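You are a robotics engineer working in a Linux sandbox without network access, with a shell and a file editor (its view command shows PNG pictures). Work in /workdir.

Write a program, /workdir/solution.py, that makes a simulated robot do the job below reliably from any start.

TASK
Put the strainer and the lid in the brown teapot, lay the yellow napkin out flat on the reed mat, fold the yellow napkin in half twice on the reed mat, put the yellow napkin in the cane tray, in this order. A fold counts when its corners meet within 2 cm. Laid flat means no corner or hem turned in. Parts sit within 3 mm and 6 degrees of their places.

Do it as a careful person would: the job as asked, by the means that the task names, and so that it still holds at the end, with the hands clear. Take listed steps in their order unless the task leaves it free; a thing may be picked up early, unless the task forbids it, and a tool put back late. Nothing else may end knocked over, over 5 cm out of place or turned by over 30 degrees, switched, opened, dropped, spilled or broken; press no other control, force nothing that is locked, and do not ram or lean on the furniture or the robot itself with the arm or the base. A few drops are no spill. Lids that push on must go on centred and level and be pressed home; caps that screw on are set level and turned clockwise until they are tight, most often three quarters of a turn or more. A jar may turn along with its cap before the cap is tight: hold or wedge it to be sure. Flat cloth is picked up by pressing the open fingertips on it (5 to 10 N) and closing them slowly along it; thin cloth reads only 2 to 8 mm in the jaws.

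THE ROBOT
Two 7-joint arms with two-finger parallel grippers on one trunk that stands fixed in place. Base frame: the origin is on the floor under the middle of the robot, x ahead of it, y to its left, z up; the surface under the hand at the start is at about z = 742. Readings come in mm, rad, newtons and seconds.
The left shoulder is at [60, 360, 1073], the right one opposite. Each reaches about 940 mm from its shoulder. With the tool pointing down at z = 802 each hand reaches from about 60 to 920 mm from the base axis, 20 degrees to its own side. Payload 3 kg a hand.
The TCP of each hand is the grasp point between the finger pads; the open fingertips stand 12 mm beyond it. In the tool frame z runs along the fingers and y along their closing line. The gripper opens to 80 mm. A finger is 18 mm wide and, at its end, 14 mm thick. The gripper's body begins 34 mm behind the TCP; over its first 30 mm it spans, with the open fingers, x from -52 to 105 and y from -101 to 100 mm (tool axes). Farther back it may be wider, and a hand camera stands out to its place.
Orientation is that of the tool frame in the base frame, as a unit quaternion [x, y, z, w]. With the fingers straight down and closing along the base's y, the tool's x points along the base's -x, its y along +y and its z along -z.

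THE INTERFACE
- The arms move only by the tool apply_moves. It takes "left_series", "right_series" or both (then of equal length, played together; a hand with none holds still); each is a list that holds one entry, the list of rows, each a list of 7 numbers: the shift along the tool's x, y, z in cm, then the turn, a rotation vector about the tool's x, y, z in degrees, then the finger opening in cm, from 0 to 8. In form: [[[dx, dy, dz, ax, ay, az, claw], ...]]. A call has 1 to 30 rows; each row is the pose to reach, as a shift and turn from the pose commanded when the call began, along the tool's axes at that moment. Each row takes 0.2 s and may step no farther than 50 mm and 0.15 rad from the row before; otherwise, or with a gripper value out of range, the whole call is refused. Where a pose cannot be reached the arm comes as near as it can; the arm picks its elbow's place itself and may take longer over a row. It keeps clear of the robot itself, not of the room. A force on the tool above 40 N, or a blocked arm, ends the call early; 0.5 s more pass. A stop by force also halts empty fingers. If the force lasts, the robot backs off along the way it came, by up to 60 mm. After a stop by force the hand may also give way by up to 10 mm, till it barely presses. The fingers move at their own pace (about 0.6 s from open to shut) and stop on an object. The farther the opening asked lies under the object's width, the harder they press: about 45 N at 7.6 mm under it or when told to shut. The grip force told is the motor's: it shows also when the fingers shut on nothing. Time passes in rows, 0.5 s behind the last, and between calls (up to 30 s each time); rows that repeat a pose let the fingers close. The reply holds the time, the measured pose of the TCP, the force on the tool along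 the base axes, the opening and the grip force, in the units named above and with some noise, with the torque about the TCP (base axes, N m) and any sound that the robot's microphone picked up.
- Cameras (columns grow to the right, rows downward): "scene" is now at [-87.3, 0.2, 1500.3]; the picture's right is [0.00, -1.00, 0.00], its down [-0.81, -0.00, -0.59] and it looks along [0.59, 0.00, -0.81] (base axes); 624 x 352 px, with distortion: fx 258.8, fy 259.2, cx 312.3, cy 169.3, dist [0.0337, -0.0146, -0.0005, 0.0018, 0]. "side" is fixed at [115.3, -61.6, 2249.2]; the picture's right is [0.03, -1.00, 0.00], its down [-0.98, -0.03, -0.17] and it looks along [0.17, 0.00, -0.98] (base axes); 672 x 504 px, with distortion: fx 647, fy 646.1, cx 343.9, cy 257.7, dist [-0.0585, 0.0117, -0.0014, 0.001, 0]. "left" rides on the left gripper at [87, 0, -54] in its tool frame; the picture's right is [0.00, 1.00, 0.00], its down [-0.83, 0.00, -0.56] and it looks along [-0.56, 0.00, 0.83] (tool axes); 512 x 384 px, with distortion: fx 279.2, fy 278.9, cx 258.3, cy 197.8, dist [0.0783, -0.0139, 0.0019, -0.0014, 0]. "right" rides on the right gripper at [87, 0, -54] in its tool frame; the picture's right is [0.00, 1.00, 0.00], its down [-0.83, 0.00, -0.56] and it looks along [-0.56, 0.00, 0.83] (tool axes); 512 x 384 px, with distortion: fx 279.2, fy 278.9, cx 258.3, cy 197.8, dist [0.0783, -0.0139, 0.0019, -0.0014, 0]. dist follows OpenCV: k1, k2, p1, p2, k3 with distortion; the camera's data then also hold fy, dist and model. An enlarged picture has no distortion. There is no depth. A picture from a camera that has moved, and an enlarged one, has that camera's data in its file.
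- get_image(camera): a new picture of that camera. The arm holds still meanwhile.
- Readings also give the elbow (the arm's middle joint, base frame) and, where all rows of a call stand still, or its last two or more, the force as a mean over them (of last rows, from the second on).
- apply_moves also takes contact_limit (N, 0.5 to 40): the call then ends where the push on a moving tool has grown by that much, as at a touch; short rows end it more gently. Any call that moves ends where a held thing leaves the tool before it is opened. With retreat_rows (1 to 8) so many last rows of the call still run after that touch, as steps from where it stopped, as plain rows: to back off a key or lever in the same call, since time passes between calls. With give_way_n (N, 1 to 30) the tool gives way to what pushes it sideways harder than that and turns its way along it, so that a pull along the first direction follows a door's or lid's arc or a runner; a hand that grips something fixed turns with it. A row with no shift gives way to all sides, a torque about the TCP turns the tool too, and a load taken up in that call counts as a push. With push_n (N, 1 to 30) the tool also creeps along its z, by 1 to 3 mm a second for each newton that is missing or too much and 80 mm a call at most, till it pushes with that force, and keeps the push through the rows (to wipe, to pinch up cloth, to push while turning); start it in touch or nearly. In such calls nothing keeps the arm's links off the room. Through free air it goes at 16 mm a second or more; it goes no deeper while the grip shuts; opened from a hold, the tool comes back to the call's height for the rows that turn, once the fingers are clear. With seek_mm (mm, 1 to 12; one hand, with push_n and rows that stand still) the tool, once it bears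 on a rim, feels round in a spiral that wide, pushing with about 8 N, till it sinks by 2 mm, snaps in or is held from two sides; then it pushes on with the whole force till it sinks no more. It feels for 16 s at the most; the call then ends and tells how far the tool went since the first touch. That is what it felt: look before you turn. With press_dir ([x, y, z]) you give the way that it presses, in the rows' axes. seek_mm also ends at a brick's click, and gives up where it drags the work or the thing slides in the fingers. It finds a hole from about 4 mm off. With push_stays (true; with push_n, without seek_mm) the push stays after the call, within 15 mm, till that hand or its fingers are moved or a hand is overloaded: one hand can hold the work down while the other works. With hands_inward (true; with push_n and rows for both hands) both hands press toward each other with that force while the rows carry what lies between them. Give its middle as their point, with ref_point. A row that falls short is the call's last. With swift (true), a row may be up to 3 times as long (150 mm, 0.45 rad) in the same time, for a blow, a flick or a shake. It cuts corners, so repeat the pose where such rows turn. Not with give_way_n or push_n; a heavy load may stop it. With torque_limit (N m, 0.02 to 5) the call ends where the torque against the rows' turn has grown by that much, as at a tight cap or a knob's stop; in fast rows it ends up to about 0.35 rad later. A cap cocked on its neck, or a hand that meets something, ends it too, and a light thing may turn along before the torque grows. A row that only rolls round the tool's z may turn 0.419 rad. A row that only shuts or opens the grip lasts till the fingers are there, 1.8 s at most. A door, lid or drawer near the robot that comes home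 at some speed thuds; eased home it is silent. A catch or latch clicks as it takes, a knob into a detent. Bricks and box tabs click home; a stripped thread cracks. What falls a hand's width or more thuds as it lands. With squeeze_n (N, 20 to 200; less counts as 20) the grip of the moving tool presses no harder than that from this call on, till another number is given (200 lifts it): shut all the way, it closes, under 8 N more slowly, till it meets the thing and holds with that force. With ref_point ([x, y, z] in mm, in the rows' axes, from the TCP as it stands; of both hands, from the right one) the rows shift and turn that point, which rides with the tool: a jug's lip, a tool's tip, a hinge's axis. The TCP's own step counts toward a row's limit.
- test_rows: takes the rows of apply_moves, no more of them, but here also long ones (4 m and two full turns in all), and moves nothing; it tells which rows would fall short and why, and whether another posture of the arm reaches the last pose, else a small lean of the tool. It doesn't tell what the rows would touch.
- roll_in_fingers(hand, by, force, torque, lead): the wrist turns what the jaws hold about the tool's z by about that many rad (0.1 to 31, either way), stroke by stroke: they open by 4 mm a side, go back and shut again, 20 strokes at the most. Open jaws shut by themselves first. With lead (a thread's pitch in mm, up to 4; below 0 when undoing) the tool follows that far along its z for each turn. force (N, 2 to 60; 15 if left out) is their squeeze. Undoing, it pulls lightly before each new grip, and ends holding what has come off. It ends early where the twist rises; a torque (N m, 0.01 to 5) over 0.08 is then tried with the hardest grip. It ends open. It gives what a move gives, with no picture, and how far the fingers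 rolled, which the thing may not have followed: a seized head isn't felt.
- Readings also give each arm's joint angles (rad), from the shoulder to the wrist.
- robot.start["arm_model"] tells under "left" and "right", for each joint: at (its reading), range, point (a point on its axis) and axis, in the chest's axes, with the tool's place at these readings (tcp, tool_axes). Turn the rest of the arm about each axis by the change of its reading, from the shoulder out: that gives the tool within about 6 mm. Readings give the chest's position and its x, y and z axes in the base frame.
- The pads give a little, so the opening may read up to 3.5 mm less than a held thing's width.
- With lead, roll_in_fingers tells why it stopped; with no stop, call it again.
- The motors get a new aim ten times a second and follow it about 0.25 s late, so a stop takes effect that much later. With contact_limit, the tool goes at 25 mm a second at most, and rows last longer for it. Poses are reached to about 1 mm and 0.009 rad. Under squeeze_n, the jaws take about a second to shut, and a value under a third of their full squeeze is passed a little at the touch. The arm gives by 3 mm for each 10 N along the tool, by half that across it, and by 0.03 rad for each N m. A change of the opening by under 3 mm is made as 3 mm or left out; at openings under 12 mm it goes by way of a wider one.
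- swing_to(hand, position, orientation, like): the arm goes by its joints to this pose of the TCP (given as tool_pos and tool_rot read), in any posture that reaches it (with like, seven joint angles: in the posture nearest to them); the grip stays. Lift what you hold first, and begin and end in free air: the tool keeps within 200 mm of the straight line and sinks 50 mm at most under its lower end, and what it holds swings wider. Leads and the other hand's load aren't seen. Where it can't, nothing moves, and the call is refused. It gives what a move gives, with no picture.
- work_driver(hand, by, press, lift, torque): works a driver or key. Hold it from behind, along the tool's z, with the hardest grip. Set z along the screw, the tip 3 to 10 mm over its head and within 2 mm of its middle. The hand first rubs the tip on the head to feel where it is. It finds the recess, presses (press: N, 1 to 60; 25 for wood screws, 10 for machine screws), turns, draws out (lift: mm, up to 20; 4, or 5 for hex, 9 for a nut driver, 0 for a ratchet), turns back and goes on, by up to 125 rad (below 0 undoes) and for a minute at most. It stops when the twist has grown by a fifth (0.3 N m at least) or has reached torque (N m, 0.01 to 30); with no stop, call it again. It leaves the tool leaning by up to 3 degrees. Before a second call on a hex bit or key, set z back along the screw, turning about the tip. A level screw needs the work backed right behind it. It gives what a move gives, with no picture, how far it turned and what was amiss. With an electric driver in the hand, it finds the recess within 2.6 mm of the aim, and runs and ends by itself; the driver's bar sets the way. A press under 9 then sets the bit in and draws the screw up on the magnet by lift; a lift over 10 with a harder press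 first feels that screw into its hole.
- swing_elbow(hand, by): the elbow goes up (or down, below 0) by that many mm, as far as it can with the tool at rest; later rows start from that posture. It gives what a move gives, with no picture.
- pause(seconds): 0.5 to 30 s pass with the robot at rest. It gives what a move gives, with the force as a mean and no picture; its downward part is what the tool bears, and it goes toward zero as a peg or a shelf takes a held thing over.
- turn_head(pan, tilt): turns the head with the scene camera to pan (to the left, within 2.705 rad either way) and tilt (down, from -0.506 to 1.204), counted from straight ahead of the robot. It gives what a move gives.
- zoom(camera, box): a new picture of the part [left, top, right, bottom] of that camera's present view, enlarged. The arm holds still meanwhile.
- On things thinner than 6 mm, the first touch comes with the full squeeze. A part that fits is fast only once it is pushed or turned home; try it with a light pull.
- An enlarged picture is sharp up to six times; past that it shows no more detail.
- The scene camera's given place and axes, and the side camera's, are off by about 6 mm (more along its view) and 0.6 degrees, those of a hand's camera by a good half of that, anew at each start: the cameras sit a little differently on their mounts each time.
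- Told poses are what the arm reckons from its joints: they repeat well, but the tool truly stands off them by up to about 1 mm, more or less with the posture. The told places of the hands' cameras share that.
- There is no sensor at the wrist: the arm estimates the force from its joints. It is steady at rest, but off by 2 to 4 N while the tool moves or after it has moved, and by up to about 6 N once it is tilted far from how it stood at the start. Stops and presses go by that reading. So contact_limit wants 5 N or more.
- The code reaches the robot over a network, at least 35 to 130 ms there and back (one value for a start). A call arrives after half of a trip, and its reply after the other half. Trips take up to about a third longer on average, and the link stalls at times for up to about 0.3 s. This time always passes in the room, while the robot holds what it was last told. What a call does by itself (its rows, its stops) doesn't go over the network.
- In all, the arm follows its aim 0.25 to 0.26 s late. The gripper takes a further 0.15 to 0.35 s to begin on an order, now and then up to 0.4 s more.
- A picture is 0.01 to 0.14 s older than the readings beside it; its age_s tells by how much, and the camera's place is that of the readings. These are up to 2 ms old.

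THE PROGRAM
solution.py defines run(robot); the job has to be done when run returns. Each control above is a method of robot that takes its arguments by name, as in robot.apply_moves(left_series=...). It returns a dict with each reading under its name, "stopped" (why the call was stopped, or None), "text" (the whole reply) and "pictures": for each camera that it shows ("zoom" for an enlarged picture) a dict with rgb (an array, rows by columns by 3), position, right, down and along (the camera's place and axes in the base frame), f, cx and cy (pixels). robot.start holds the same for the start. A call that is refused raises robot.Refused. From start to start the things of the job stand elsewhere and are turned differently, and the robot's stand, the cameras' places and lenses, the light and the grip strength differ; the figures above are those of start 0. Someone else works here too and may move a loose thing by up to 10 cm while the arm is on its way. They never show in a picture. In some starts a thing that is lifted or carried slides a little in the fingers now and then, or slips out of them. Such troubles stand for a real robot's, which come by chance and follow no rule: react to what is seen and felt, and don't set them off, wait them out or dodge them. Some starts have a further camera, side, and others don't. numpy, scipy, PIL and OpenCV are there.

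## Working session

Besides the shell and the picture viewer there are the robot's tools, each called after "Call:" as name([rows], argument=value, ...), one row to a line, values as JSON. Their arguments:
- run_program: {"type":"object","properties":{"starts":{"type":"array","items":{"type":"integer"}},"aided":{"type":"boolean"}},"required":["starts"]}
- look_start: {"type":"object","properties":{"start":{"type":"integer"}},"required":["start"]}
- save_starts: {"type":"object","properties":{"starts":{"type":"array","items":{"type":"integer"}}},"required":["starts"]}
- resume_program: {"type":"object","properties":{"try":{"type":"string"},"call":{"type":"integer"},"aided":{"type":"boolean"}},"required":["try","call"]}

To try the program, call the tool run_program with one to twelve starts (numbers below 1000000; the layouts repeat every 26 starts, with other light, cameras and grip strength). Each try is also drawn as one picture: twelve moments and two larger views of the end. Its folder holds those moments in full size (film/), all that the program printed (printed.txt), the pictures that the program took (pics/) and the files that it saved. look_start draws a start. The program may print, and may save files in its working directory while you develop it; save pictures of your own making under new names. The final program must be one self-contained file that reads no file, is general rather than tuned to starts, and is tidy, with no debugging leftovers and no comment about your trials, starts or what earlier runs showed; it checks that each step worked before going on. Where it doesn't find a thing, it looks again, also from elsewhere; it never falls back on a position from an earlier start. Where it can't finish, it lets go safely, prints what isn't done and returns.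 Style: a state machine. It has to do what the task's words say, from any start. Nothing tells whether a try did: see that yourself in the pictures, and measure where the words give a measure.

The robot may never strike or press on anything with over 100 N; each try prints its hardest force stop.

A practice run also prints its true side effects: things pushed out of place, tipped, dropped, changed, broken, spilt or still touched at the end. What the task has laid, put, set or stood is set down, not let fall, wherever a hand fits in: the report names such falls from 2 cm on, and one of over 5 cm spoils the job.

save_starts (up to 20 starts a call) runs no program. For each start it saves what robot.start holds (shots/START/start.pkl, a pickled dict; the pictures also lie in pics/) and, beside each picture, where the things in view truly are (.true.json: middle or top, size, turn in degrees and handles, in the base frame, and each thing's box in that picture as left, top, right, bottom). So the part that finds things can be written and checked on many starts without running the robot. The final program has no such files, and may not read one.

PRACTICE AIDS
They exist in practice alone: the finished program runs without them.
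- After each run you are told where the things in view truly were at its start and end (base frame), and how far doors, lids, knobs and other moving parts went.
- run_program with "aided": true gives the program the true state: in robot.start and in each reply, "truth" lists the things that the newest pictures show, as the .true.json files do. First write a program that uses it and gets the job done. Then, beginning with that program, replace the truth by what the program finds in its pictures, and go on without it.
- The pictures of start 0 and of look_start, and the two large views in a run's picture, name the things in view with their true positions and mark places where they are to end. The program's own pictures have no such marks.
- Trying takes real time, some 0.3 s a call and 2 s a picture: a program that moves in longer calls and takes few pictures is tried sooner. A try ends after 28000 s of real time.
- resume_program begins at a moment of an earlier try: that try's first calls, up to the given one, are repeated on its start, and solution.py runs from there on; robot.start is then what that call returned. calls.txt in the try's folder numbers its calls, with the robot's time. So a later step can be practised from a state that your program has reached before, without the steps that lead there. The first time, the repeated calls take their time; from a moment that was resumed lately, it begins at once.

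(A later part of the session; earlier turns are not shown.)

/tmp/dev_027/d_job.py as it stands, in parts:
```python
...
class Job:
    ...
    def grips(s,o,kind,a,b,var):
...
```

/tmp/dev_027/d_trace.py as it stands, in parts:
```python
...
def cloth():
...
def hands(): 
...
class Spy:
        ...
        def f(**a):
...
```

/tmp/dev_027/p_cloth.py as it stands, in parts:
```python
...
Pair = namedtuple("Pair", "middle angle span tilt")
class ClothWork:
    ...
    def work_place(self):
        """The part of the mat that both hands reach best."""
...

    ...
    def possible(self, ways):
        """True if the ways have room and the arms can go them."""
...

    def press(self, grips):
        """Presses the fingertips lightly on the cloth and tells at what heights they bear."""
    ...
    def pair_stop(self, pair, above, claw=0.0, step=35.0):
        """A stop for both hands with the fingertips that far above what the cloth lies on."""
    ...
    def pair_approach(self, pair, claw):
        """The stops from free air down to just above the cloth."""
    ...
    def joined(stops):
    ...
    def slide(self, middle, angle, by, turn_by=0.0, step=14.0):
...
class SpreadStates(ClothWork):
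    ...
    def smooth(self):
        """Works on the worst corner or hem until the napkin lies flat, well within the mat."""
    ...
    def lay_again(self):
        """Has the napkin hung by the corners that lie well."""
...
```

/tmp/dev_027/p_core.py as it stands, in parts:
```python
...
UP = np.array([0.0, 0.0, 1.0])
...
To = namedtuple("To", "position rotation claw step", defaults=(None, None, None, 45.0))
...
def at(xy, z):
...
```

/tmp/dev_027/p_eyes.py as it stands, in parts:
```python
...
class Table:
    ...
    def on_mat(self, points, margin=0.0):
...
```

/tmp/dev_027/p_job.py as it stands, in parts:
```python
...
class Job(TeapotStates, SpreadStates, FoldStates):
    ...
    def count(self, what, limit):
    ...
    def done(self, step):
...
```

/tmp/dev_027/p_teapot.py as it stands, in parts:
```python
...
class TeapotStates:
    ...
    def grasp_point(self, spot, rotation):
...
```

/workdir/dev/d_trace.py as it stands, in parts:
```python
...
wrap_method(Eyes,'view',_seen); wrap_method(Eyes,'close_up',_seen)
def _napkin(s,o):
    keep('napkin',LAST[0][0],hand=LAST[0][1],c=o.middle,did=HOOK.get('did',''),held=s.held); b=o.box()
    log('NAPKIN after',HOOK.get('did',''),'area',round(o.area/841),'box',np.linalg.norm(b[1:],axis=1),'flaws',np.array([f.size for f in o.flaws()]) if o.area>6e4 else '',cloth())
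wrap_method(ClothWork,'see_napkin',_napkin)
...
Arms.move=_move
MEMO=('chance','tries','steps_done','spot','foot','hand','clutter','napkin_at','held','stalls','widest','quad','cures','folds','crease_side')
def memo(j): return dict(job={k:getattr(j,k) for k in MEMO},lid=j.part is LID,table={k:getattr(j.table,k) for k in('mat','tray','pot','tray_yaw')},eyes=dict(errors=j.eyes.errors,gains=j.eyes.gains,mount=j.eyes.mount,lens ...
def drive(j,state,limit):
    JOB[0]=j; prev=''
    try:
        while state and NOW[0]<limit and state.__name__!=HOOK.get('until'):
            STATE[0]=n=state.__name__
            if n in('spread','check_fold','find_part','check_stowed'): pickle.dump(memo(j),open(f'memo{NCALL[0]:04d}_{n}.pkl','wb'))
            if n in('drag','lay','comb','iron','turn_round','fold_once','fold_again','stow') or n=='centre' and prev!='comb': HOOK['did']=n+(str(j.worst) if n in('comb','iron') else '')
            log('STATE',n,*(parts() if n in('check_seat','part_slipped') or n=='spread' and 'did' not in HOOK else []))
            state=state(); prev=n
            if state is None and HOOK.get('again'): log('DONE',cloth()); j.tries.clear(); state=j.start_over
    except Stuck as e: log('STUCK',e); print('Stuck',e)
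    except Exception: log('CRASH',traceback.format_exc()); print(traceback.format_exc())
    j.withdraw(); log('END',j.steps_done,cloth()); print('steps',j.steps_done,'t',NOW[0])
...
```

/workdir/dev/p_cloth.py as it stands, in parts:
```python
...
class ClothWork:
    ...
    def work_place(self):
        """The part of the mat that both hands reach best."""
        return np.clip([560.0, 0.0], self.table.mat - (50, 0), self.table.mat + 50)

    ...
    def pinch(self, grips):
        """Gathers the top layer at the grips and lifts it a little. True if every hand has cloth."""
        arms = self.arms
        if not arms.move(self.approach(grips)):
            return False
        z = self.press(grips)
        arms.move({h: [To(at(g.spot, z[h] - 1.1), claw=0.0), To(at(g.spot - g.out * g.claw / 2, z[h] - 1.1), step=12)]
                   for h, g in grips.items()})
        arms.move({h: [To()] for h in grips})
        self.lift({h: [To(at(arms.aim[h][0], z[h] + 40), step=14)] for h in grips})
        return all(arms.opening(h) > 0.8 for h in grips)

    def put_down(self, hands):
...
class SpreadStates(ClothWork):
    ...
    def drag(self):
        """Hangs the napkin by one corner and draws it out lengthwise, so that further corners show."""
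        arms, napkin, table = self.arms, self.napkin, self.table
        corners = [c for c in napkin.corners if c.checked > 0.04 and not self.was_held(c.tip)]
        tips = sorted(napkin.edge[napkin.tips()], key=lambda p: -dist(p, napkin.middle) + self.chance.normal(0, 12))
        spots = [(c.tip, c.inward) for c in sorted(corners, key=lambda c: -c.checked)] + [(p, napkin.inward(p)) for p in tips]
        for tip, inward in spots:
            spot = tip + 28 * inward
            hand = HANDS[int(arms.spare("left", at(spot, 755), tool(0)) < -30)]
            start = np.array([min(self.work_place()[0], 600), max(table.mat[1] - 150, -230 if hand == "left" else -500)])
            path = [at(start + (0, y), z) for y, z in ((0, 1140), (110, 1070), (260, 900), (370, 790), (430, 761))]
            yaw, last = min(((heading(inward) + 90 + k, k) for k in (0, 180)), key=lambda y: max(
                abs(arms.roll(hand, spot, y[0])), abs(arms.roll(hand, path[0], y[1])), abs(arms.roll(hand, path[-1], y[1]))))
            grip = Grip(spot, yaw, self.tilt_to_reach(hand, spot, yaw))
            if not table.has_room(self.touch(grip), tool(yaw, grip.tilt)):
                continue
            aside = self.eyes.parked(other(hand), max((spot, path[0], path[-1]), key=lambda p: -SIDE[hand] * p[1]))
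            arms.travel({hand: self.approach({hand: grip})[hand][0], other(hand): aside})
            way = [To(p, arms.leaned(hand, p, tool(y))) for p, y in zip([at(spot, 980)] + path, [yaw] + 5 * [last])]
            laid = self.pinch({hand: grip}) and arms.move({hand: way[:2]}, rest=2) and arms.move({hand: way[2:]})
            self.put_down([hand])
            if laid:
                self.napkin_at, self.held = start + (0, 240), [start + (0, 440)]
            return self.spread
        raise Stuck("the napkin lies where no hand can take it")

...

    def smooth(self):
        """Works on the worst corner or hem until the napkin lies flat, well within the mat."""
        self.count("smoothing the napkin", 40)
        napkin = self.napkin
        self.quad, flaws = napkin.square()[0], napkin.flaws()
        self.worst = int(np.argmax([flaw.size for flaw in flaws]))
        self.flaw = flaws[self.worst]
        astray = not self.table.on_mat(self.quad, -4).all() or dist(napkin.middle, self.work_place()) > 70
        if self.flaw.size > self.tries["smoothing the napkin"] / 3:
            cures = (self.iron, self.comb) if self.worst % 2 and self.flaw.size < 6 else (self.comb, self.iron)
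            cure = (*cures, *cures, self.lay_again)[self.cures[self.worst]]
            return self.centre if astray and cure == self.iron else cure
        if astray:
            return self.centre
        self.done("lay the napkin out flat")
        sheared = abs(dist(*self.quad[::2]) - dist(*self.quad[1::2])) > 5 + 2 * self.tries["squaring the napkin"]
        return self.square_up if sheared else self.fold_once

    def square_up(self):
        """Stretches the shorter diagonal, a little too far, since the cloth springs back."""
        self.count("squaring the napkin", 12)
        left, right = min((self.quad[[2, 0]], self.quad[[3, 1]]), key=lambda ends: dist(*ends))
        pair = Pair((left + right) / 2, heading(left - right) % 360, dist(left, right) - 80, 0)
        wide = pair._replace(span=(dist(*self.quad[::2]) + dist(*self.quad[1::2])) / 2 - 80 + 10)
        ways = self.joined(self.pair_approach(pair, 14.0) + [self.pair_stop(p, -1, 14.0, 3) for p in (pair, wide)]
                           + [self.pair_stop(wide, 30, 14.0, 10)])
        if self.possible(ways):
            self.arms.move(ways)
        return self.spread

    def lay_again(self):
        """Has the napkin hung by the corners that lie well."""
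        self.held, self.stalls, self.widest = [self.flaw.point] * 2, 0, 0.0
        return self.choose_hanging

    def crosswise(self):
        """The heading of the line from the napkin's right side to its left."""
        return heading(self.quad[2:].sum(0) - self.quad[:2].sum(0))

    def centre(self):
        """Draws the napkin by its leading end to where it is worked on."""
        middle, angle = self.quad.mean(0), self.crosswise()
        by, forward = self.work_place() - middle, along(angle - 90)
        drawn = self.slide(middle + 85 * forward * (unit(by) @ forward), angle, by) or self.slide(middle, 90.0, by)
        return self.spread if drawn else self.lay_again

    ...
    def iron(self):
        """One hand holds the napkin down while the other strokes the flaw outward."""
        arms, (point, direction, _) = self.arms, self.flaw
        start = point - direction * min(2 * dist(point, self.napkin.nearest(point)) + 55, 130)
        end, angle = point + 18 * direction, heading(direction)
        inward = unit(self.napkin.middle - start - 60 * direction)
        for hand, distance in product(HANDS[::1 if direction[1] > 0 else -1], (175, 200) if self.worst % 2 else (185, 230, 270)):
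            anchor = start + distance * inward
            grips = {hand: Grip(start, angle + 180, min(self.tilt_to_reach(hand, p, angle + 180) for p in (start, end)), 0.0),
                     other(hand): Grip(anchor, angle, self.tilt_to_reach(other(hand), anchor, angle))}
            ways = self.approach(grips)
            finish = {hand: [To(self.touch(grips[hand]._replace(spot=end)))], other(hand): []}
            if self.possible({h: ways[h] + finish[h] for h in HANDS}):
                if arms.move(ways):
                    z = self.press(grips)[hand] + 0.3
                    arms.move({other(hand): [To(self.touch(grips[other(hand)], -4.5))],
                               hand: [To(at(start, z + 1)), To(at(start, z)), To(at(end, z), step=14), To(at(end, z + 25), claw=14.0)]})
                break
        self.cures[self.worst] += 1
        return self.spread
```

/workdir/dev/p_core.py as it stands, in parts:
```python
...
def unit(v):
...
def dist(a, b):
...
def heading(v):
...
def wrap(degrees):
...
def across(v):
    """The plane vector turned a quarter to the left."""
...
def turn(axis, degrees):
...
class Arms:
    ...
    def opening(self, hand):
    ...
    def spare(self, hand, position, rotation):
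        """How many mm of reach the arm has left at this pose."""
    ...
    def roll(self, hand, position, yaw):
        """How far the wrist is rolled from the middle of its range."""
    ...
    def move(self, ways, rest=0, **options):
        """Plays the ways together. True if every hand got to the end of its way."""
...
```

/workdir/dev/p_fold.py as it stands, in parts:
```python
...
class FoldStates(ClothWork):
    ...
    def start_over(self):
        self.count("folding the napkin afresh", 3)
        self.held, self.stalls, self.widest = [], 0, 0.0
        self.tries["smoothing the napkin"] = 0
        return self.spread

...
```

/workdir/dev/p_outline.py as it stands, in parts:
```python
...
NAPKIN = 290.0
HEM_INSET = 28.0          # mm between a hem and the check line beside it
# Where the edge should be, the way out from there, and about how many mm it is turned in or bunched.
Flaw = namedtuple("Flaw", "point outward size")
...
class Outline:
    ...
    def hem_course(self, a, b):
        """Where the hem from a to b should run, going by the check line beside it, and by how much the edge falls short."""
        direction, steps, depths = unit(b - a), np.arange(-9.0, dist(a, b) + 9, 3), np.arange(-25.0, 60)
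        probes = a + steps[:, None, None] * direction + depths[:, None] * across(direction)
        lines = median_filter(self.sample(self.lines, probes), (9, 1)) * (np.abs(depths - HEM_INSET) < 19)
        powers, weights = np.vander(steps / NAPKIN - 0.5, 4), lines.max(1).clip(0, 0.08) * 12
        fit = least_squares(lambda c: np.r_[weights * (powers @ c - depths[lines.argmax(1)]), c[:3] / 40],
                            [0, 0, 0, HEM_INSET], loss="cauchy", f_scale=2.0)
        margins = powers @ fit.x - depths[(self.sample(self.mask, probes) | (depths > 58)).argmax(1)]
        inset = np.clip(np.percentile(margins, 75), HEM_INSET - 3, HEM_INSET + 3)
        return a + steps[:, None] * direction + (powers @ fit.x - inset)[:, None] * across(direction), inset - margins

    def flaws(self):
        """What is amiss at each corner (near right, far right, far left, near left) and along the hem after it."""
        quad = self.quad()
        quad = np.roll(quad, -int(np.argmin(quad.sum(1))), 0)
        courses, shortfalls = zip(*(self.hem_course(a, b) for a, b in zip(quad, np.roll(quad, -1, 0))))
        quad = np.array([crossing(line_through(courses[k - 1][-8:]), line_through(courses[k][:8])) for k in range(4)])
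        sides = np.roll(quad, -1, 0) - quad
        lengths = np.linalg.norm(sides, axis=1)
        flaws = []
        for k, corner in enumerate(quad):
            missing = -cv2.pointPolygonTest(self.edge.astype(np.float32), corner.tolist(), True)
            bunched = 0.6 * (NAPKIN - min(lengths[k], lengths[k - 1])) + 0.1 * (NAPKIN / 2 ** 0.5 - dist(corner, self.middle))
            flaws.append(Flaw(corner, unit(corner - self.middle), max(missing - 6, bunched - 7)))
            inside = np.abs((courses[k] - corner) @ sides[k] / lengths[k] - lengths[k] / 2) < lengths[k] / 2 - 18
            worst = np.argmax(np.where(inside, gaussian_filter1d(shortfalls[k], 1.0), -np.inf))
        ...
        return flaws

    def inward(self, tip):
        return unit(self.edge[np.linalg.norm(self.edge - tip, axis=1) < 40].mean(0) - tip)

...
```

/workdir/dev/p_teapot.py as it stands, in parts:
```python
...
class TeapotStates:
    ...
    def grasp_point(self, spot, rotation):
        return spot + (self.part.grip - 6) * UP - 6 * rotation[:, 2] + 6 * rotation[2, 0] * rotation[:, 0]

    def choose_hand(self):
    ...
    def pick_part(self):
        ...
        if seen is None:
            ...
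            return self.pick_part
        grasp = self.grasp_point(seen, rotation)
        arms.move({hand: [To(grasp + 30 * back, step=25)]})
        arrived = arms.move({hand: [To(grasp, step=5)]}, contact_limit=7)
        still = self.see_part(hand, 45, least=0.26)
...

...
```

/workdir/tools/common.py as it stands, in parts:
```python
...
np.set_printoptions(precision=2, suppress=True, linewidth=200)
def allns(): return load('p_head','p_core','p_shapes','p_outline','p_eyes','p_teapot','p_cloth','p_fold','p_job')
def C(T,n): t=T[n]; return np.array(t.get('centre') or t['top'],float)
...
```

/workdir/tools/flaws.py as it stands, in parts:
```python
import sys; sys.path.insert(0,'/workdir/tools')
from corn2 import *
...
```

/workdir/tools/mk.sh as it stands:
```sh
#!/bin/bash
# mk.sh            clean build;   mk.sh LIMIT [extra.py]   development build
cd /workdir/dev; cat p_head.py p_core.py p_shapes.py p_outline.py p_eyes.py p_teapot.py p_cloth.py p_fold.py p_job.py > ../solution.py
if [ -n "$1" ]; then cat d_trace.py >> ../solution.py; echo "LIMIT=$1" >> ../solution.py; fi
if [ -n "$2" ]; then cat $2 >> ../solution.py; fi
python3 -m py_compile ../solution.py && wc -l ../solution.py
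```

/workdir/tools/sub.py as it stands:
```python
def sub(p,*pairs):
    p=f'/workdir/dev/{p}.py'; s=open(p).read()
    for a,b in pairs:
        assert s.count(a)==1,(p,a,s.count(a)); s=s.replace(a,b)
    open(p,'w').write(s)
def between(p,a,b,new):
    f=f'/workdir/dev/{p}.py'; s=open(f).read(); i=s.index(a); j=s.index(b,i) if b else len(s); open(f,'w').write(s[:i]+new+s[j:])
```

```bash
cd /workdir; cat > /tmp/e.py <<'E'
import sys; sys.path.insert(0,'/workdir/tools')
from sub import *
sub('p_teapot',("""        return spot + (self.part.grip - 6) * UP - 6 * rotation[:, 2] + 6 * rotation[2, 0] * rotation[:, 0]
""","""        return spot + (self.part.grip - 6) * UP - 6 * rotation[:, 2] + 6 * rotation[2, 0] * rotation[:, 0]
"""),
("""        grasp = self.grasp_point(seen, rotation)
""","""        grasp = self.grasp_point(seen, rotation)
        grasp += at(unit(back[:2]), 0) * np.clip(-arms.spare(hand, grasp, rotation) - 18, 0, 14)
"""))
sub('p_outline',("""        return a + steps[:, None] * direction + (powers @ fit.x - inset)[:, None] * across(direction), inset - margins
""","""        course = a + steps[:, None] * direction + (powers @ fit.x - inset)[:, None] * across(direction)
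        return course, inset - margins * (np.median(weights) > 0.3)
"""),
("# Where the edge should be, the way out from there, and about how many mm it is turned in or bunched.","# Where the edge should be, the way out from there, and by how many mm it falls shorter than a flat edge may."))
between('p_outline','        sides = np.roll(quad, -1, 0) - quad\n','    def inward(self','''        missing = [max(-cv2.pointPolygonTest(self.edge.astype(np.float32), p.tolist(), True), 0) for p in quad]
        flaws = []
        for k, (corner, course) in enumerate(zip(quad, courses)):
            clear = np.all([np.linalg.norm(course - quad[i], axis=1) > 15 + 1.5 * missing[i] for i in range(4)], 0)
            shortfall = gaussian_filter1d(shortfalls[k], 1.0) * clear
            flaws.append(Flaw(corner, unit(corner - self.middle), missing[k] - 7))
            flaws.append(Flaw(course[shortfall.argmax()], -across(unit(course[-1] - course[0])), shortfall.max() - 10))
        return flaws

''')
between('p_cloth','    def smooth(self):','    def lay_again(self):','''    def smooth(self):
        """Works on the worst corner or hem until the napkin lies flat, square and well within the mat."""
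        self.count("smoothing the napkin", 50)
        flaws, leeway = self.napkin.flaws(), self.tries["smoothing the napkin"] / 6
        excess = np.array([flaw.size for flaw in flaws]) - 1.5 * self.cures - leeway
        self.quad, self.worst = np.array([flaw.point for flaw in flaws[::2]]), int(excess.argmax())
        self.flaw = flaws[self.worst]
        astray = not self.table.on_mat(self.quad, 2 * leeway - 2).all() or dist(self.quad.mean(0), self.work_place()) > 70
        if excess.max() > 0:
            cures = (self.iron, self.comb) if self.flaw.size < 5 + 4 * (self.worst % 2) else (self.comb, self.iron)
            cure = (*cures, *cures, self.lay_again)[self.cures[self.worst]]
            return self.centre if astray and cure == self.iron else cure
        if astray:
            return self.centre
        if self.slackest()[0] > 1.5 * self.tries["drawing the napkin taut"]:
            return self.tauten
        self.done("lay the napkin out flat")
        return self.fold_once

    def slackest(self):
        """By how many mm the side or diagonal that is most amiss is too short, and the corners at its ends."""
        quad = self.quad
        sides = [(NAPKIN - 6 - dist(quad[k], quad[k - 1]), [k, k - 1]) for k in range(4)]
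        diagonals = [((dist(*quad[1 - k::2]) - dist(*quad[k::2])) / 2 - 3, [k + 2, k]) for k in range(2)]
        return max(sides + diagonals)

    def tauten(self):
        """Draws those two corners apart, a little too far, since the cloth springs back."""
        self.count("drawing the napkin taut", 20)
        slack, ends = self.slackest()
        spots = [corner + 40 * unit(self.quad.mean(0) - corner) for corner in self.quad[ends]]
        for left, right in sorted((spots, spots[::-1]), key=lambda hands: hands[1][1] - hands[0][1]):
            pair = Pair((left + right) / 2, 90 + wrap(heading(left - right) - 90), dist(left, right), 0)
            wide = pair._replace(span=pair.span + slack + 13)
            ways = self.joined(self.pair_approach(pair, 14.0) + [self.pair_stop(p, -1, 14.0, 3) for p in (pair, wide)]
                               + [self.pair_stop(wide, 30, 14.0, 10)])
            if self.possible(ways):
                self.arms.move(ways)
                break
        return self.spread

''')
sub('p_cloth',("self.table.mat - (50, 0), self.table.mat + 50)","self.table.mat - (42, 0), self.table.mat + 42)"),
("""        drawn = self.slide(middle + 85 * forward * (unit(by) @ forward), angle, by) or self.slide(middle, 90.0, by)
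""","""        lead = 85 * forward * (unit(by) @ forward)
        drawn = abs(90 - angle) > 10 and self.slide(middle + lead, angle, by + turn(UP, 90 - angle)[:2, :2] @ lead - lead, 90 - angle) \\
            or self.slide(middle + lead, angle, by) or self.slide(middle, 90.0, by)
"""),
("z = self.press(grips)[hand] + 0.3","z = self.press(grips)[hand] + (1.1 if self.cures[self.worst] < 2 else 0.3)"),
("""        z = self.press(grips)
        arms.move({h: [To(at(g.spot, z[h] - 1.1), claw=0.0), To(at(g.spot - g.out * g.claw / 2, z[h] - 1.1), step=12)]
                   for h, g in grips.items()})
""","""        z = {h: bearing - 1.1 - 1.5 * min(self.misses, 2) for h, bearing in self.press(grips).items()}
        arms.move({h: [To(at(g.spot, z[h]), claw=0.0), To(at(g.spot - g.out * g.claw / 2, z[h]), step=12)] for h, g in grips.items()})
"""),
("""        return all(arms.opening(h) > 0.8 for h in grips)
""","""        self.misses = 0 if all(arms.opening(h) > 0.8 for h in grips) else self.misses + 1
        return not self.misses
"""),
("spot = tip + 28 * inward","spot = tip + (28 + 12 * min(self.misses, 3)) * inward"))
sub('p_job',("""        self.held, self.stalls, self.widest = [], 0, 0.0
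""","""        self.held, self.stalls, self.widest, self.misses = [], 0, 0.0, 0
"""))
sub('p_fold',("""        self.tries["smoothing the napkin"] = 0
""","""        for what in ("spreading the napkin", "smoothing the napkin", "drawing the napkin taut"):
            del self.tries[what]
"""))
sub('d_trace',("if n in('drag','lay','comb','iron',","if n in('drag','lay','comb','iron','tauten',"),("'stalls','widest',","'stalls','widest','misses',"),
("if o.area>6e4 else '',cloth())","if o.area>7e4 else '',cloth(),quadlog(o))"),
("def _napkin(s,o):","""def quadlog(o):
    if o.area<7e4: return ''
    q=np.array([f.point for f in o.flaws()[::2]]); return 'L'+str(np.r_[np.linalg.norm(np.roll(q,-1,0)-q,axis=1),dist(q[0],q[2]),dist(q[1],q[3])].round().astype(int))
def _napkin(s,o):"""))
E
python3 /tmp/e.py; cat tools/smoke.py; grep -n "square()" dev/*.py; python3 tools/flaws.py 018,020 3:200:7
```

```text
# runs each cloth state once against a fake robot on saved looks, to catch crashes
import sys; sys.path.insert(0,'/workdir/tools')
from common import *
import os,time,traceback
from fake import Fake
ns={}; os.makedirs('/tmp/fk_start0',exist_ok=True); os.chdir('/tmp/fk_start0'); open('log.txt','w')
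exec(compile(open('/workdir/solution.py').read(),'solution.py','exec'),ns); Plan,Outline=ns['Plan'],ns['Outline']
for f in sum((sorted(glob.glob(f'/workdir/runs/{a}*napkin.pkl')) for a in sys.argv[2:]),[]):
    d=ld(ns,f); st=int(re.findall(r'start(\d+)',f)[0])%26; j=ns['Job'](ns['Spy'](Fake(st,[]))); ns['JOB'][0]=j; t=j.table
    t.mat,t.tray,t.pot,t.tray_yaw=d['mat'],d['tray'],d['pot'],d['tray_yaw']; t.find_tray=lambda:None
    j.napkin=o=t.napkin_in(d['v'],d['c'],280); j.see_napkin=lambda:o; j.napkin_at=o.middle; j.crease_side=np.array([1.,0]); j.folds=1; out=[]
    for n in sys.argv[1].split(','):
        try: r=getattr(j,n)(); out.append(f'{n}>{r and r.__name__}')
        except ns['Stuck'] as e: out.append(f'{n}:{e}')
    print(f[14:],d['truth']['yellow napkin']['lies_open'],*out)
160
```

View /tmp/m.png

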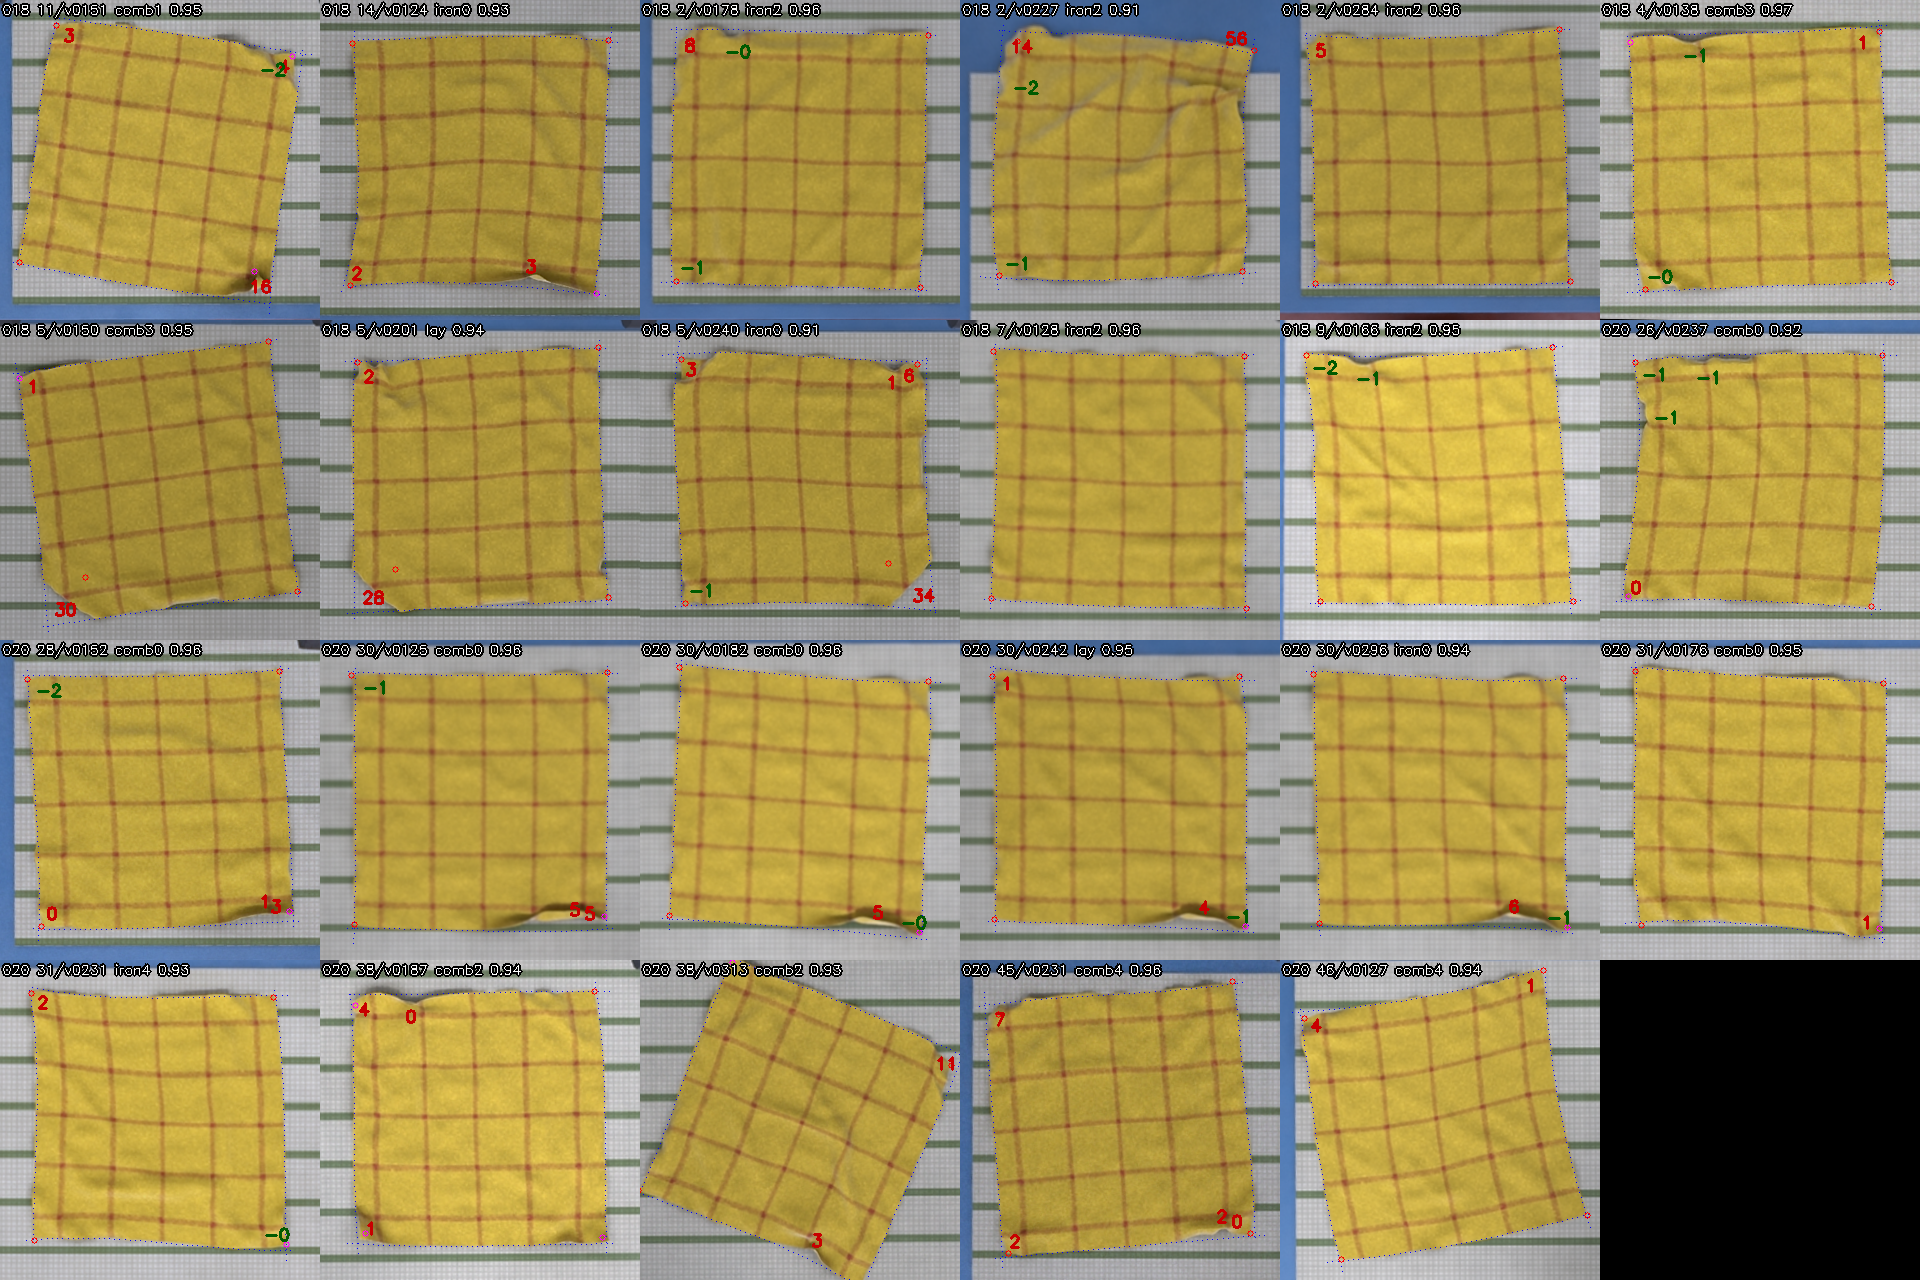

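```bash
cd /workdir; tools/mk.sh 700; python3 tools/smoke.py smooth,tauten,centre,iron,comb,turn_round,fold_once,drag 020_start38/v01 020_start26/v02 2>&1 | tail -12 | cut -c1-220
```

```text
1610 ../solution.py
020_start38/v0179_spread_napkin.pkl 0.91 smooth>comb tauten>spread centre>spread iron>spread comb>centre turn_round>spread fold_once>check_fold drag>spread
020_start38/v0187_spread_napkin.pkl 0.94 smooth>iron tauten>spread centre>spread iron>spread comb>centre turn_round>spread fold_once>check_fold drag>spread
020_start38/v0194_spread_napkin.pkl 0.93 smooth>iron tauten>spread centre>spread iron>spread comb>centre turn_round>spread fold_once>check_fold drag>spread
020_start26/v0202_spread_napkin.pkl 0.52 smooth>comb tauten>spread centre>spread iron>spread comb>centre turn_round>spread fold_once>check_fold drag>spread
020_start26/v0215_spread_napkin.pkl 0.9 smooth>comb tauten>spread centre>spread iron>spread comb>centre turn_round>spread fold_once>check_fold drag>spread
020_start26/v0223_spread_napkin.pkl 0.94 smooth>comb tauten>spread centre>spread iron>spread comb>centre turn_round>spread fold_once>check_fold drag>spread
020_start26/v0229_spread_napkin.pkl 0.88 smooth>comb tauten>spread centre>spread iron>spread comb>centre turn_round>spread fold_once>check_fold drag>spread
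020_start26/v0237_spread_napkin.pkl 0.92 smooth>iron tauten>spread centre>spread iron>spread comb>centre turn_round>spread fold_once>check_fold drag>spread
020_start26/v0245_spread_napkin.pkl 0.93 smooth>iron tauten>spread centre>spread iron>spread comb>centre turn_round>spread fold_once>check_fold drag>spread
020_start26/v0252_spread_napkin.pkl 0.94 smooth>iron tauten>spread centre>spread iron>spread comb>turn_round turn_round>spread fold_once>check_fold drag>spread
020_start26/v0258_spread_napkin.pkl 0.91 smooth>comb tauten>spread centre>spread iron>spread comb>centre turn_round>spread fold_once>check_fold drag>spread
020_start26/v0267_check_fold_napkin.pkl 0.48 smooth>comb tauten>spread centre>spread iron>spread comb>turn_round turn_round>spread fold_once>check_fold drag>spread
```

```bash
cd /workdir; sed -i 's/missing\[k\] - 7))/missing[k] - 10))/' dev/p_outline.py; cat dev/x_again.py; tools/mk.sh 700 x_again.py; cp -r dev /tmp/dev_028
```

```text
HOOK['again']=True
1611 ../solution.py
```

Call:
run_program(starts=[53,55,59,61,63,66,67,69,70,73,75,77], aided=true)

```text
start 53: the program ran to its end; ended at 711 s after 317 calls; force stops 1, the hardest at 40 N; side effects: none; picture: runs/028_start53/film.png
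truly, at the start (base frame, mm): teapot strainer middle [743.0, 131.0, 768.0], turned 114.0 degrees; brown teapot lid middle [642.0, 342.0, 756.0], turned 41.0 degrees; yellow napkin middle [364.0, 312.0, 758.0], its own corners [[295.0, 344.0, 741.0], [331.0, 262.0, 741.0], [465.0, 257.0, 747.0], [418.0, 421.0, 742.0]], 27% lying open; reed mat top [465.0, -20.0, 742.0], turned 0.0 degrees; tea tray top [447.0, -370.0, 745.0], turned -90.0 degrees; brown teapot middle [570.0, -370.0, 785.0], turned -90.0 degrees; cane tray middle [447.0, -370.0, 751.0], turned -90.0 degrees
truly, at the end (base frame, mm): teapot strainer middle [569.0, -374.0, 808.0], turned 114.0 degrees; brown teapot lid middle [569.0, -374.0, 846.0], turned 41.0 degrees; yellow napkin middle [504.0, 3.0, 746.0], its own corners [[650.0, -133.0, 743.0], [633.0, 135.0, 743.0], [383.0, 138.0, 743.0], [362.0, -123.0, 746.0]], 87% lying open; reed mat top [465.0, -20.0, 742.0], turned 0.0 degrees; tea tray top [447.0, -370.0, 745.0], turned -90.0 degrees; brown teapot middle [570.0, -371.0, 785.0], turned -91.0 degrees; cane tray middle [447.0, -370.0, 751.0], turned -90.0 degrees
steps 2 t 711.0

start 55: the program ran to its end; ended at 725 s after 310 calls; force stops 0; side effects: none; picture: runs/028_start55/film.png
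truly, at the start (base frame, mm): teapot strainer middle [745.0, 172.0, 768.0], turned 36.0 degrees; brown teapot lid middle [713.0, 301.0, 756.0], turned 14.0 degrees; yellow napkin middle [530.0, 237.0, 762.0], its own corners [[446.0, 222.0, 744.0], [519.0, 162.0, 741.0], [651.0, 236.0, 741.0], [490.0, 254.0, 777.0]], 23% lying open; reed mat top [615.0, -120.0, 742.0], turned 0.0 degrees; tea tray top [597.0, -470.0, 745.0], turned -90.0 degrees; cane tray middle [597.0, -470.0, 751.0], turned -90.0 degrees
truly, at the end (base frame, mm): teapot strainer middle [719.0, -473.0, 808.0], turned 36.0 degrees; brown teapot lid middle [720.0, -474.0, 846.0], turned 12.0 degrees; yellow napkin middle [518.0, -98.0, 746.0], its own corners [[687.0, -26.0, 743.0], [433.0, 55.0, 745.0], [497.0, -164.0, 743.0], [577.0, -239.0, 743.0]], 74% lying open; reed mat top [615.0, -120.0, 742.0], turned 0.0 degrees; tea tray top [597.0, -470.0, 745.0], turned -90.0 degrees; brown teapot middle [720.0, -470.0, 785.0], turned -90.0 degrees; cane tray middle [597.0, -470.0, 751.0], turned -90.0 degrees
steps 2 t 725.4

start 59: the program ran to its end; ended at 389 s after 181 calls; force stops 0; side effects: none; picture: runs/028_start59/film.png
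truly, at the start (base frame, mm): teapot strainer middle [672.0, 234.0, 768.0], turned -63.0 degrees; brown teapot lid middle [681.0, 424.0, 756.0], turned 13.0 degrees; yellow napkin middle [468.0, 339.0, 760.0], its own corners [[391.0, 335.0, 741.0], [465.0, 270.0, 741.0], [586.0, 335.0, 741.0], [418.0, 376.0, 759.0]], 22% lying open; reed mat top [565.0, -20.0, 742.0], turned 0.0 degrees; tea tray top [547.0, -370.0, 745.0], turned -90.0 degrees
truly, at the end (base frame, mm): teapot strainer middle [670.0, -373.0, 808.0], turned -63.0 degrees; brown teapot lid middle [669.0, -374.0, 846.0], turned 12.0 degrees; yellow napkin middle [495.0, -371.0, 749.0], its own corners [[420.0, -310.0, 746.0], [436.0, -294.0, 746.0], [430.0, -292.0, 746.0], [427.0, -298.0, 750.0]], 26% lying open; reed mat top [565.0, -20.0, 742.0], turned 0.0 degrees; tea tray top [547.0, -370.0, 745.0], turned -90.0 degrees; brown teapot middle [670.0, -370.0, 785.0], turned -90.0 degrees; cane tray middle [547.0, -370.0, 751.0], turned -90.0 degrees
Stuck the napkin lies where no hand can take it
steps 2 t 389.2

start 61: the program ran to its end; ended at 715 s after 331 calls; force stops 0; side effects: none; picture: runs/028_start61/film.png
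truly, at the start (base frame, mm): teapot strainer middle [791.0, 246.0, 768.0], turned -126.0 degrees; brown teapot lid middle [676.0, 387.0, 756.0], turned 84.0 degrees; yellow napkin middle [511.0, 308.0, 761.0], its own corners [[429.0, 308.0, 741.0], [483.0, 249.0, 741.0], [607.0, 260.0, 757.0], [477.0, 340.0, 777.0]], 23% lying open; reed mat top [565.0, -70.0, 742.0], turned 0.0 degrees; tea tray top [547.0, -420.0, 745.0], turned -90.0 degrees; brown teapot middle [670.0, -420.0, 785.0], turned -90.0 degrees; cane tray middle [547.0, -420.0, 751.0], turned -90.0 degrees
truly, at the end (base frame, mm): teapot strainer middle [669.0, -423.0, 808.0], turned -125.0 degrees; brown teapot lid middle [669.0, -423.0, 846.0], turned 84.0 degrees; yellow napkin middle [628.0, -10.0, 748.0], its own corners [[720.0, 83.0, 743.0], [713.0, 90.0, 743.0], [695.0, -106.0, 743.0], [552.0, -122.0, 743.0]], 44% lying open; reed mat top [565.0, -70.0, 742.0], turned 0.0 degrees; tea tray top [547.0, -420.0, 745.0], turned -90.0 degrees; brown teapot middle [670.0, -421.0, 785.0], turned -90.0 degrees; cane tray middle [547.0, -420.0, 751.0], turned -90.0 degrees
steps 2 t 715.5

start 63: the program ran to its end; ended at 704 s after 335 calls; force stops 0; side effects: none; picture: runs/028_start63/film.png
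truly, at the start (base frame, mm): teapot strainer middle [730.0, 142.0, 768.0], turned -138.0 degrees; brown teapot lid middle [897.0, 165.0, 756.0], turned -134.0 degrees; yellow napkin middle [552.0, 264.0, 760.0], its own corners [[460.0, 298.0, 741.0], [471.0, 221.0, 741.0], [663.0, 229.0, 741.0], [519.0, 305.0, 763.0]], 23% lying open; reed mat top [615.0, -120.0, 742.0], turned 0.0 degrees; tea tray top [597.0, -470.0, 745.0], turned -90.0 degrees; brown teapot middle [720.0, -470.0, 785.0], turned -90.0 degrees; cane tray middle [597.0, -470.0, 751.0], turned -90.0 degrees
truly, at the end (base frame, mm): teapot strainer middle [722.0, -475.0, 808.0], turned -147.0 degrees; brown teapot lid middle [723.0, -475.0, 846.0], turned -135.0 degrees; yellow napkin middle [572.0, -78.0, 744.0], its own corners [[728.0, 64.0, 743.0], [710.0, -222.0, 743.0], [417.0, -219.0, 745.0], [448.0, 64.0, 743.0]], 97% lying open; reed mat top [615.0, -120.0, 742.0], turned 0.0 degrees; tea tray top [597.0, -470.0, 745.0], turned -90.0 degrees; brown teapot middle [721.0, -473.0, 785.0], turned -87.0 degrees; cane tray middle [597.0, -470.0, 751.0], turned -90.0 degrees
steps 2 t 704.0

start 66: the program ran to its end; ended at 709 s after 351 calls; force stops 0; side effects: none; picture: runs/028_start66/film.png
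truly, at the start (base frame, mm): teapot strainer middle [752.0, 294.0, 768.0], turned -12.0 degrees; brown teapot lid middle [891.0, 312.0, 756.0], turned -159.0 degrees; yellow napkin middle [546.0, 314.0, 760.0], its own corners [[459.0, 313.0, 741.0], [513.0, 248.0, 741.0], [636.0, 261.0, 748.0], [536.0, 359.0, 774.0]], 22% lying open; reed mat top [615.0, -20.0, 742.0], turned 0.0 degrees; tea tray top [597.0, -370.0, 745.0], turned -90.0 degrees; cane tray middle [597.0, -370.0, 751.0], turned -90.0 degrees; brown teapot middle [720.0, -370.0, 785.0], turned -90.0 degrees
truly, at the end (base frame, mm): teapot strainer middle [720.0, -374.0, 808.0], turned -17.0 degrees; brown teapot lid middle [719.0, -373.0, 846.0], turned -156.0 degrees; yellow napkin middle [579.0, -5.0, 744.0], its own corners [[722.0, 115.0, 753.0], [455.0, 137.0, 743.0], [429.0, -126.0, 745.0], [708.0, -146.0, 745.0]], 92% lying open; reed mat top [615.0, -20.0, 742.0], turned 0.0 degrees; tea tray top [597.0, -370.0, 745.0], turned -90.0 degrees; brown teapot middle [720.0, -372.0, 785.0], turned -90.0 degrees; cane tray middle [597.0, -370.0, 751.0], turned -90.0 degrees
steps 2 t 709.1

start 67: the program ran to its end; ended at 708 s after 333 calls; force stops 0; side effects: none; picture: runs/028_start67/film.png
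truly, at the start (base frame, mm): teapot strainer middle [894.0, 250.0, 768.0], turned -127.0 degrees; brown teapot lid middle [786.0, 396.0, 756.0], turned 27.0 degrees; yellow napkin middle [539.0, 369.0, 760.0], its own corners [[458.0, 358.0, 743.0], [535.0, 302.0, 741.0], [657.0, 359.0, 741.0], [482.0, 436.0, 783.0]], 23% lying open; reed mat top [615.0, 30.0, 742.0], turned 0.0 degrees; tea tray top [597.0, -320.0, 745.0], turned -90.0 degrees; cane tray middle [597.0, -320.0, 751.0], turned -90.0 degrees; brown teapot middle [720.0, -320.0, 785.0], turned -90.0 degrees
truly, at the end (base frame, mm): teapot strainer middle [719.0, -323.0, 808.0], turned -123.0 degrees; brown teapot lid middle [719.0, -324.0, 846.0], turned 27.0 degrees; yellow napkin middle [570.0, 33.0, 744.0], its own corners [[416.0, -79.0, 744.0], [681.0, -100.0, 750.0], [707.0, 161.0, 744.0], [447.0, 162.0, 743.0]], 89% lying open; reed mat top [615.0, 30.0, 742.0], turned 0.0 degrees; tea tray top [597.0, -320.0, 745.0], turned -90.0 degrees; cane tray middle [597.0, -320.0, 751.0], turned -90.0 degrees; brown teapot middle [720.0, -320.0, 785.0], turned -90.0 degrees
steps 2 t 708.2

start 69: the program ran to its end; ended at 711 s after 333 calls; force stops 0; side effects: none; picture: runs/028_start69/film.png
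truly, at the start (base frame, mm): teapot strainer middle [840.0, 156.0, 768.0], turned 125.0 degrees; brown teapot lid middle [722.0, 272.0, 756.0], turned -92.0 degrees; yellow napkin middle [511.0, 239.0, 760.0], its own corners [[427.0, 237.0, 746.0], [500.0, 171.0, 741.0], [630.0, 228.0, 743.0], [469.0, 287.0, 769.0]], 21% lying open; reed mat top [615.0, -120.0, 742.0], turned 0.0 degrees; tea tray top [597.0, -470.0, 745.0], turned -90.0 degrees
truly, at the end (base frame, mm): teapot strainer middle [721.0, -473.0, 808.0], turned 128.0 degrees; brown teapot lid middle [722.0, -473.0, 846.0], turned -94.0 degrees; yellow napkin middle [611.0, -101.0, 745.0], its own corners [[457.0, -70.0, 743.0], [684.0, -240.0, 751.0], [692.0, -240.0, 751.0], [457.0, -68.0, 743.0]], 50% lying open; reed mat top [615.0, -120.0, 742.0], turned 0.0 degrees; tea tray top [597.0, -470.0, 745.0], turned -90.0 degrees; brown teapot middle [721.0, -470.0, 785.0], turned -90.0 degrees; cane tray middle [597.0, -470.0, 751.0], turned -90.0 degrees
steps 3 t 711.3

start 70: the program ran to its end; ended at 707 s after 324 calls; force stops 0; side effects: none; picture: runs/028_start70/film.png
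truly, at the start (base frame, mm): teapot strainer middle [759.0, 250.0, 768.0], turned 72.0 degrees; brown teapot lid middle [660.0, 250.0, 756.0], turned -90.0 degrees; yellow napkin middle [458.0, 217.0, 758.0], its own corners [[371.0, 232.0, 741.0], [421.0, 166.0, 741.0], [544.0, 161.0, 741.0], [455.0, 262.0, 795.0]], 22% lying open; reed mat top [565.0, -120.0, 742.0], turned 0.0 degrees; tea tray top [547.0, -470.0, 745.0], turned -90.0 degrees; brown teapot middle [670.0, -470.0, 785.0], turned -90.0 degrees; cane tray middle [547.0, -470.0, 751.0], turned -90.0 degrees
truly, at the end (base frame, mm): teapot strainer middle [671.0, -474.0, 808.0], turned 72.0 degrees; brown teapot lid middle [670.0, -475.0, 846.0], turned -90.0 degrees; yellow napkin middle [535.0, -83.0, 744.0], its own corners [[645.0, 78.0, 745.0], [380.0, 14.0, 743.0], [436.0, -249.0, 757.0], [706.0, -186.0, 749.0]], 93% lying open; reed mat top [565.0, -120.0, 742.0], turned 0.0 degrees; tea tray top [547.0, -470.0, 745.0], turned -90.0 degrees; brown teapot middle [671.0, -472.0, 785.0], turned -90.0 degrees; cane tray middle [547.0, -470.0, 751.0], turned -90.0 degrees
steps 2 t 706.6

start 73: the program ran to its end; ended at 715 s after 321 calls; force stops 0; side effects: none; picture: runs/028_start73/film.png
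truly, at the start (base frame, mm): teapot strainer middle [659.0, 201.0, 768.0], turned 101.0 degrees; brown teapot lid middle [637.0, 369.0, 756.0], turned 126.0 degrees; yellow napkin middle [389.0, 237.0, 756.0], its own corners [[298.0, 250.0, 741.0], [321.0, 169.0, 742.0], [470.0, 173.0, 741.0], [431.0, 331.0, 741.0]], 26% lying open; reed mat top [465.0, -70.0, 742.0], turned 0.0 degrees; tea tray top [447.0, -420.0, 745.0], turned -90.0 degrees; brown teapot middle [570.0, -420.0, 785.0], turned -90.0 degrees; cane tray middle [447.0, -420.0, 751.0], turned -90.0 degrees
truly, at the end (base frame, mm): teapot strainer middle [571.0, -422.0, 808.0], turned 102.0 degrees; brown teapot lid middle [572.0, -422.0, 846.0], turned 121.0 degrees; yellow napkin middle [569.0, -38.0, 748.0], its own corners [[421.0, -94.0, 749.0], [606.0, -137.0, 749.0], [650.0, 54.0, 755.0], [642.0, 56.0, 742.0]], 54% lying open; reed mat top [465.0, -70.0, 742.0], turned 0.0 degrees; tea tray top [447.0, -420.0, 745.0], turned -90.0 degrees; brown teapot middle [570.0, -420.0, 785.0], turned -90.0 degrees; cane tray middle [447.0, -420.0, 751.0], turned -90.0 degrees
steps 2 t 714.8

start 75: the program ran to its end; ended at 712 s after 323 calls; force stops 0; side effects: none; picture: runs/028_start75/film.png
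truly, at the start (base frame, mm): teapot strainer middle [726.0, 97.0, 768.0], turned 149.0 degrees; brown teapot lid middle [822.0, 150.0, 756.0], turned 92.0 degrees; yellow napkin middle [517.0, 185.0, 761.0], its own corners [[441.0, 194.0, 741.0], [501.0, 117.0, 741.0], [632.0, 175.0, 741.0], [493.0, 278.0, 756.0]], 22% lying open; reed mat top [565.0, -170.0, 742.0], turned 0.0 degrees; tea tray top [547.0, -520.0, 745.0], turned -90.0 degrees
truly, at the end (base frame, mm): teapot strainer middle [670.0, -523.0, 808.0], turned 149.0 degrees; brown teapot lid middle [668.0, -523.0, 846.0], turned 92.0 degrees; yellow napkin middle [561.0, -116.0, 744.0], its own corners [[413.0, -254.0, 745.0], [698.0, -257.0, 743.0], [698.0, 16.0, 753.0], [437.0, -1.0, 744.0]], 91% lying open; reed mat top [565.0, -170.0, 742.0], turned 0.0 degrees; tea tray top [547.0, -520.0, 745.0], turned -90.0 degrees; brown teapot middle [670.0, -520.0, 785.0], turned -90.0 degrees; cane tray middle [547.0, -520.0, 751.0], turned -90.0 degrees
steps 2 t 711.8

start 77: the program ran to its end; ended at 721 s after 362 calls; force stops 0; side effects: none; picture: runs/028_start77/film.png
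truly, at the start (base frame, mm): teapot strainer middle [794.0, 28.0, 768.0], turned -100.0 degrees; brown teapot lid middle [895.0, 57.0, 756.0], turned 172.0 degrees; yellow napkin middle [602.0, 105.0, 759.0], its own corners [[505.0, 102.0, 741.0], [543.0, 33.0, 741.0], [682.0, 47.0, 742.0], [584.0, 124.0, 776.0]], 23% lying open; reed mat top [665.0, -270.0, 742.0], turned 0.0 degrees; tea tray top [647.0, -620.0, 745.0], turned -90.0 degrees
truly, at the end (base frame, mm): teapot strainer middle [770.0, -623.0, 808.0], turned -108.0 degrees; brown teapot lid middle [770.0, -624.0, 846.0], turned 172.0 degrees; yellow napkin middle [616.0, -212.0, 745.0], its own corners [[700.0, -345.0, 748.0], [693.0, -350.0, 750.0], [460.0, -184.0, 748.0], [461.0, -185.0, 747.0]], 50% lying open; reed mat top [665.0, -270.0, 742.0], turned 0.0 degrees; tea tray top [647.0, -620.0, 745.0], turned -90.0 degrees; cane tray middle [647.0, -620.0, 751.0], turned -90.0 degrees; brown teapot middle [770.0, -620.0, 785.0], turned -90.0 degrees; small oil dish middle [712.0, 800.0, 751.0], turned -90.0 degrees
steps 3 t 720.8
```

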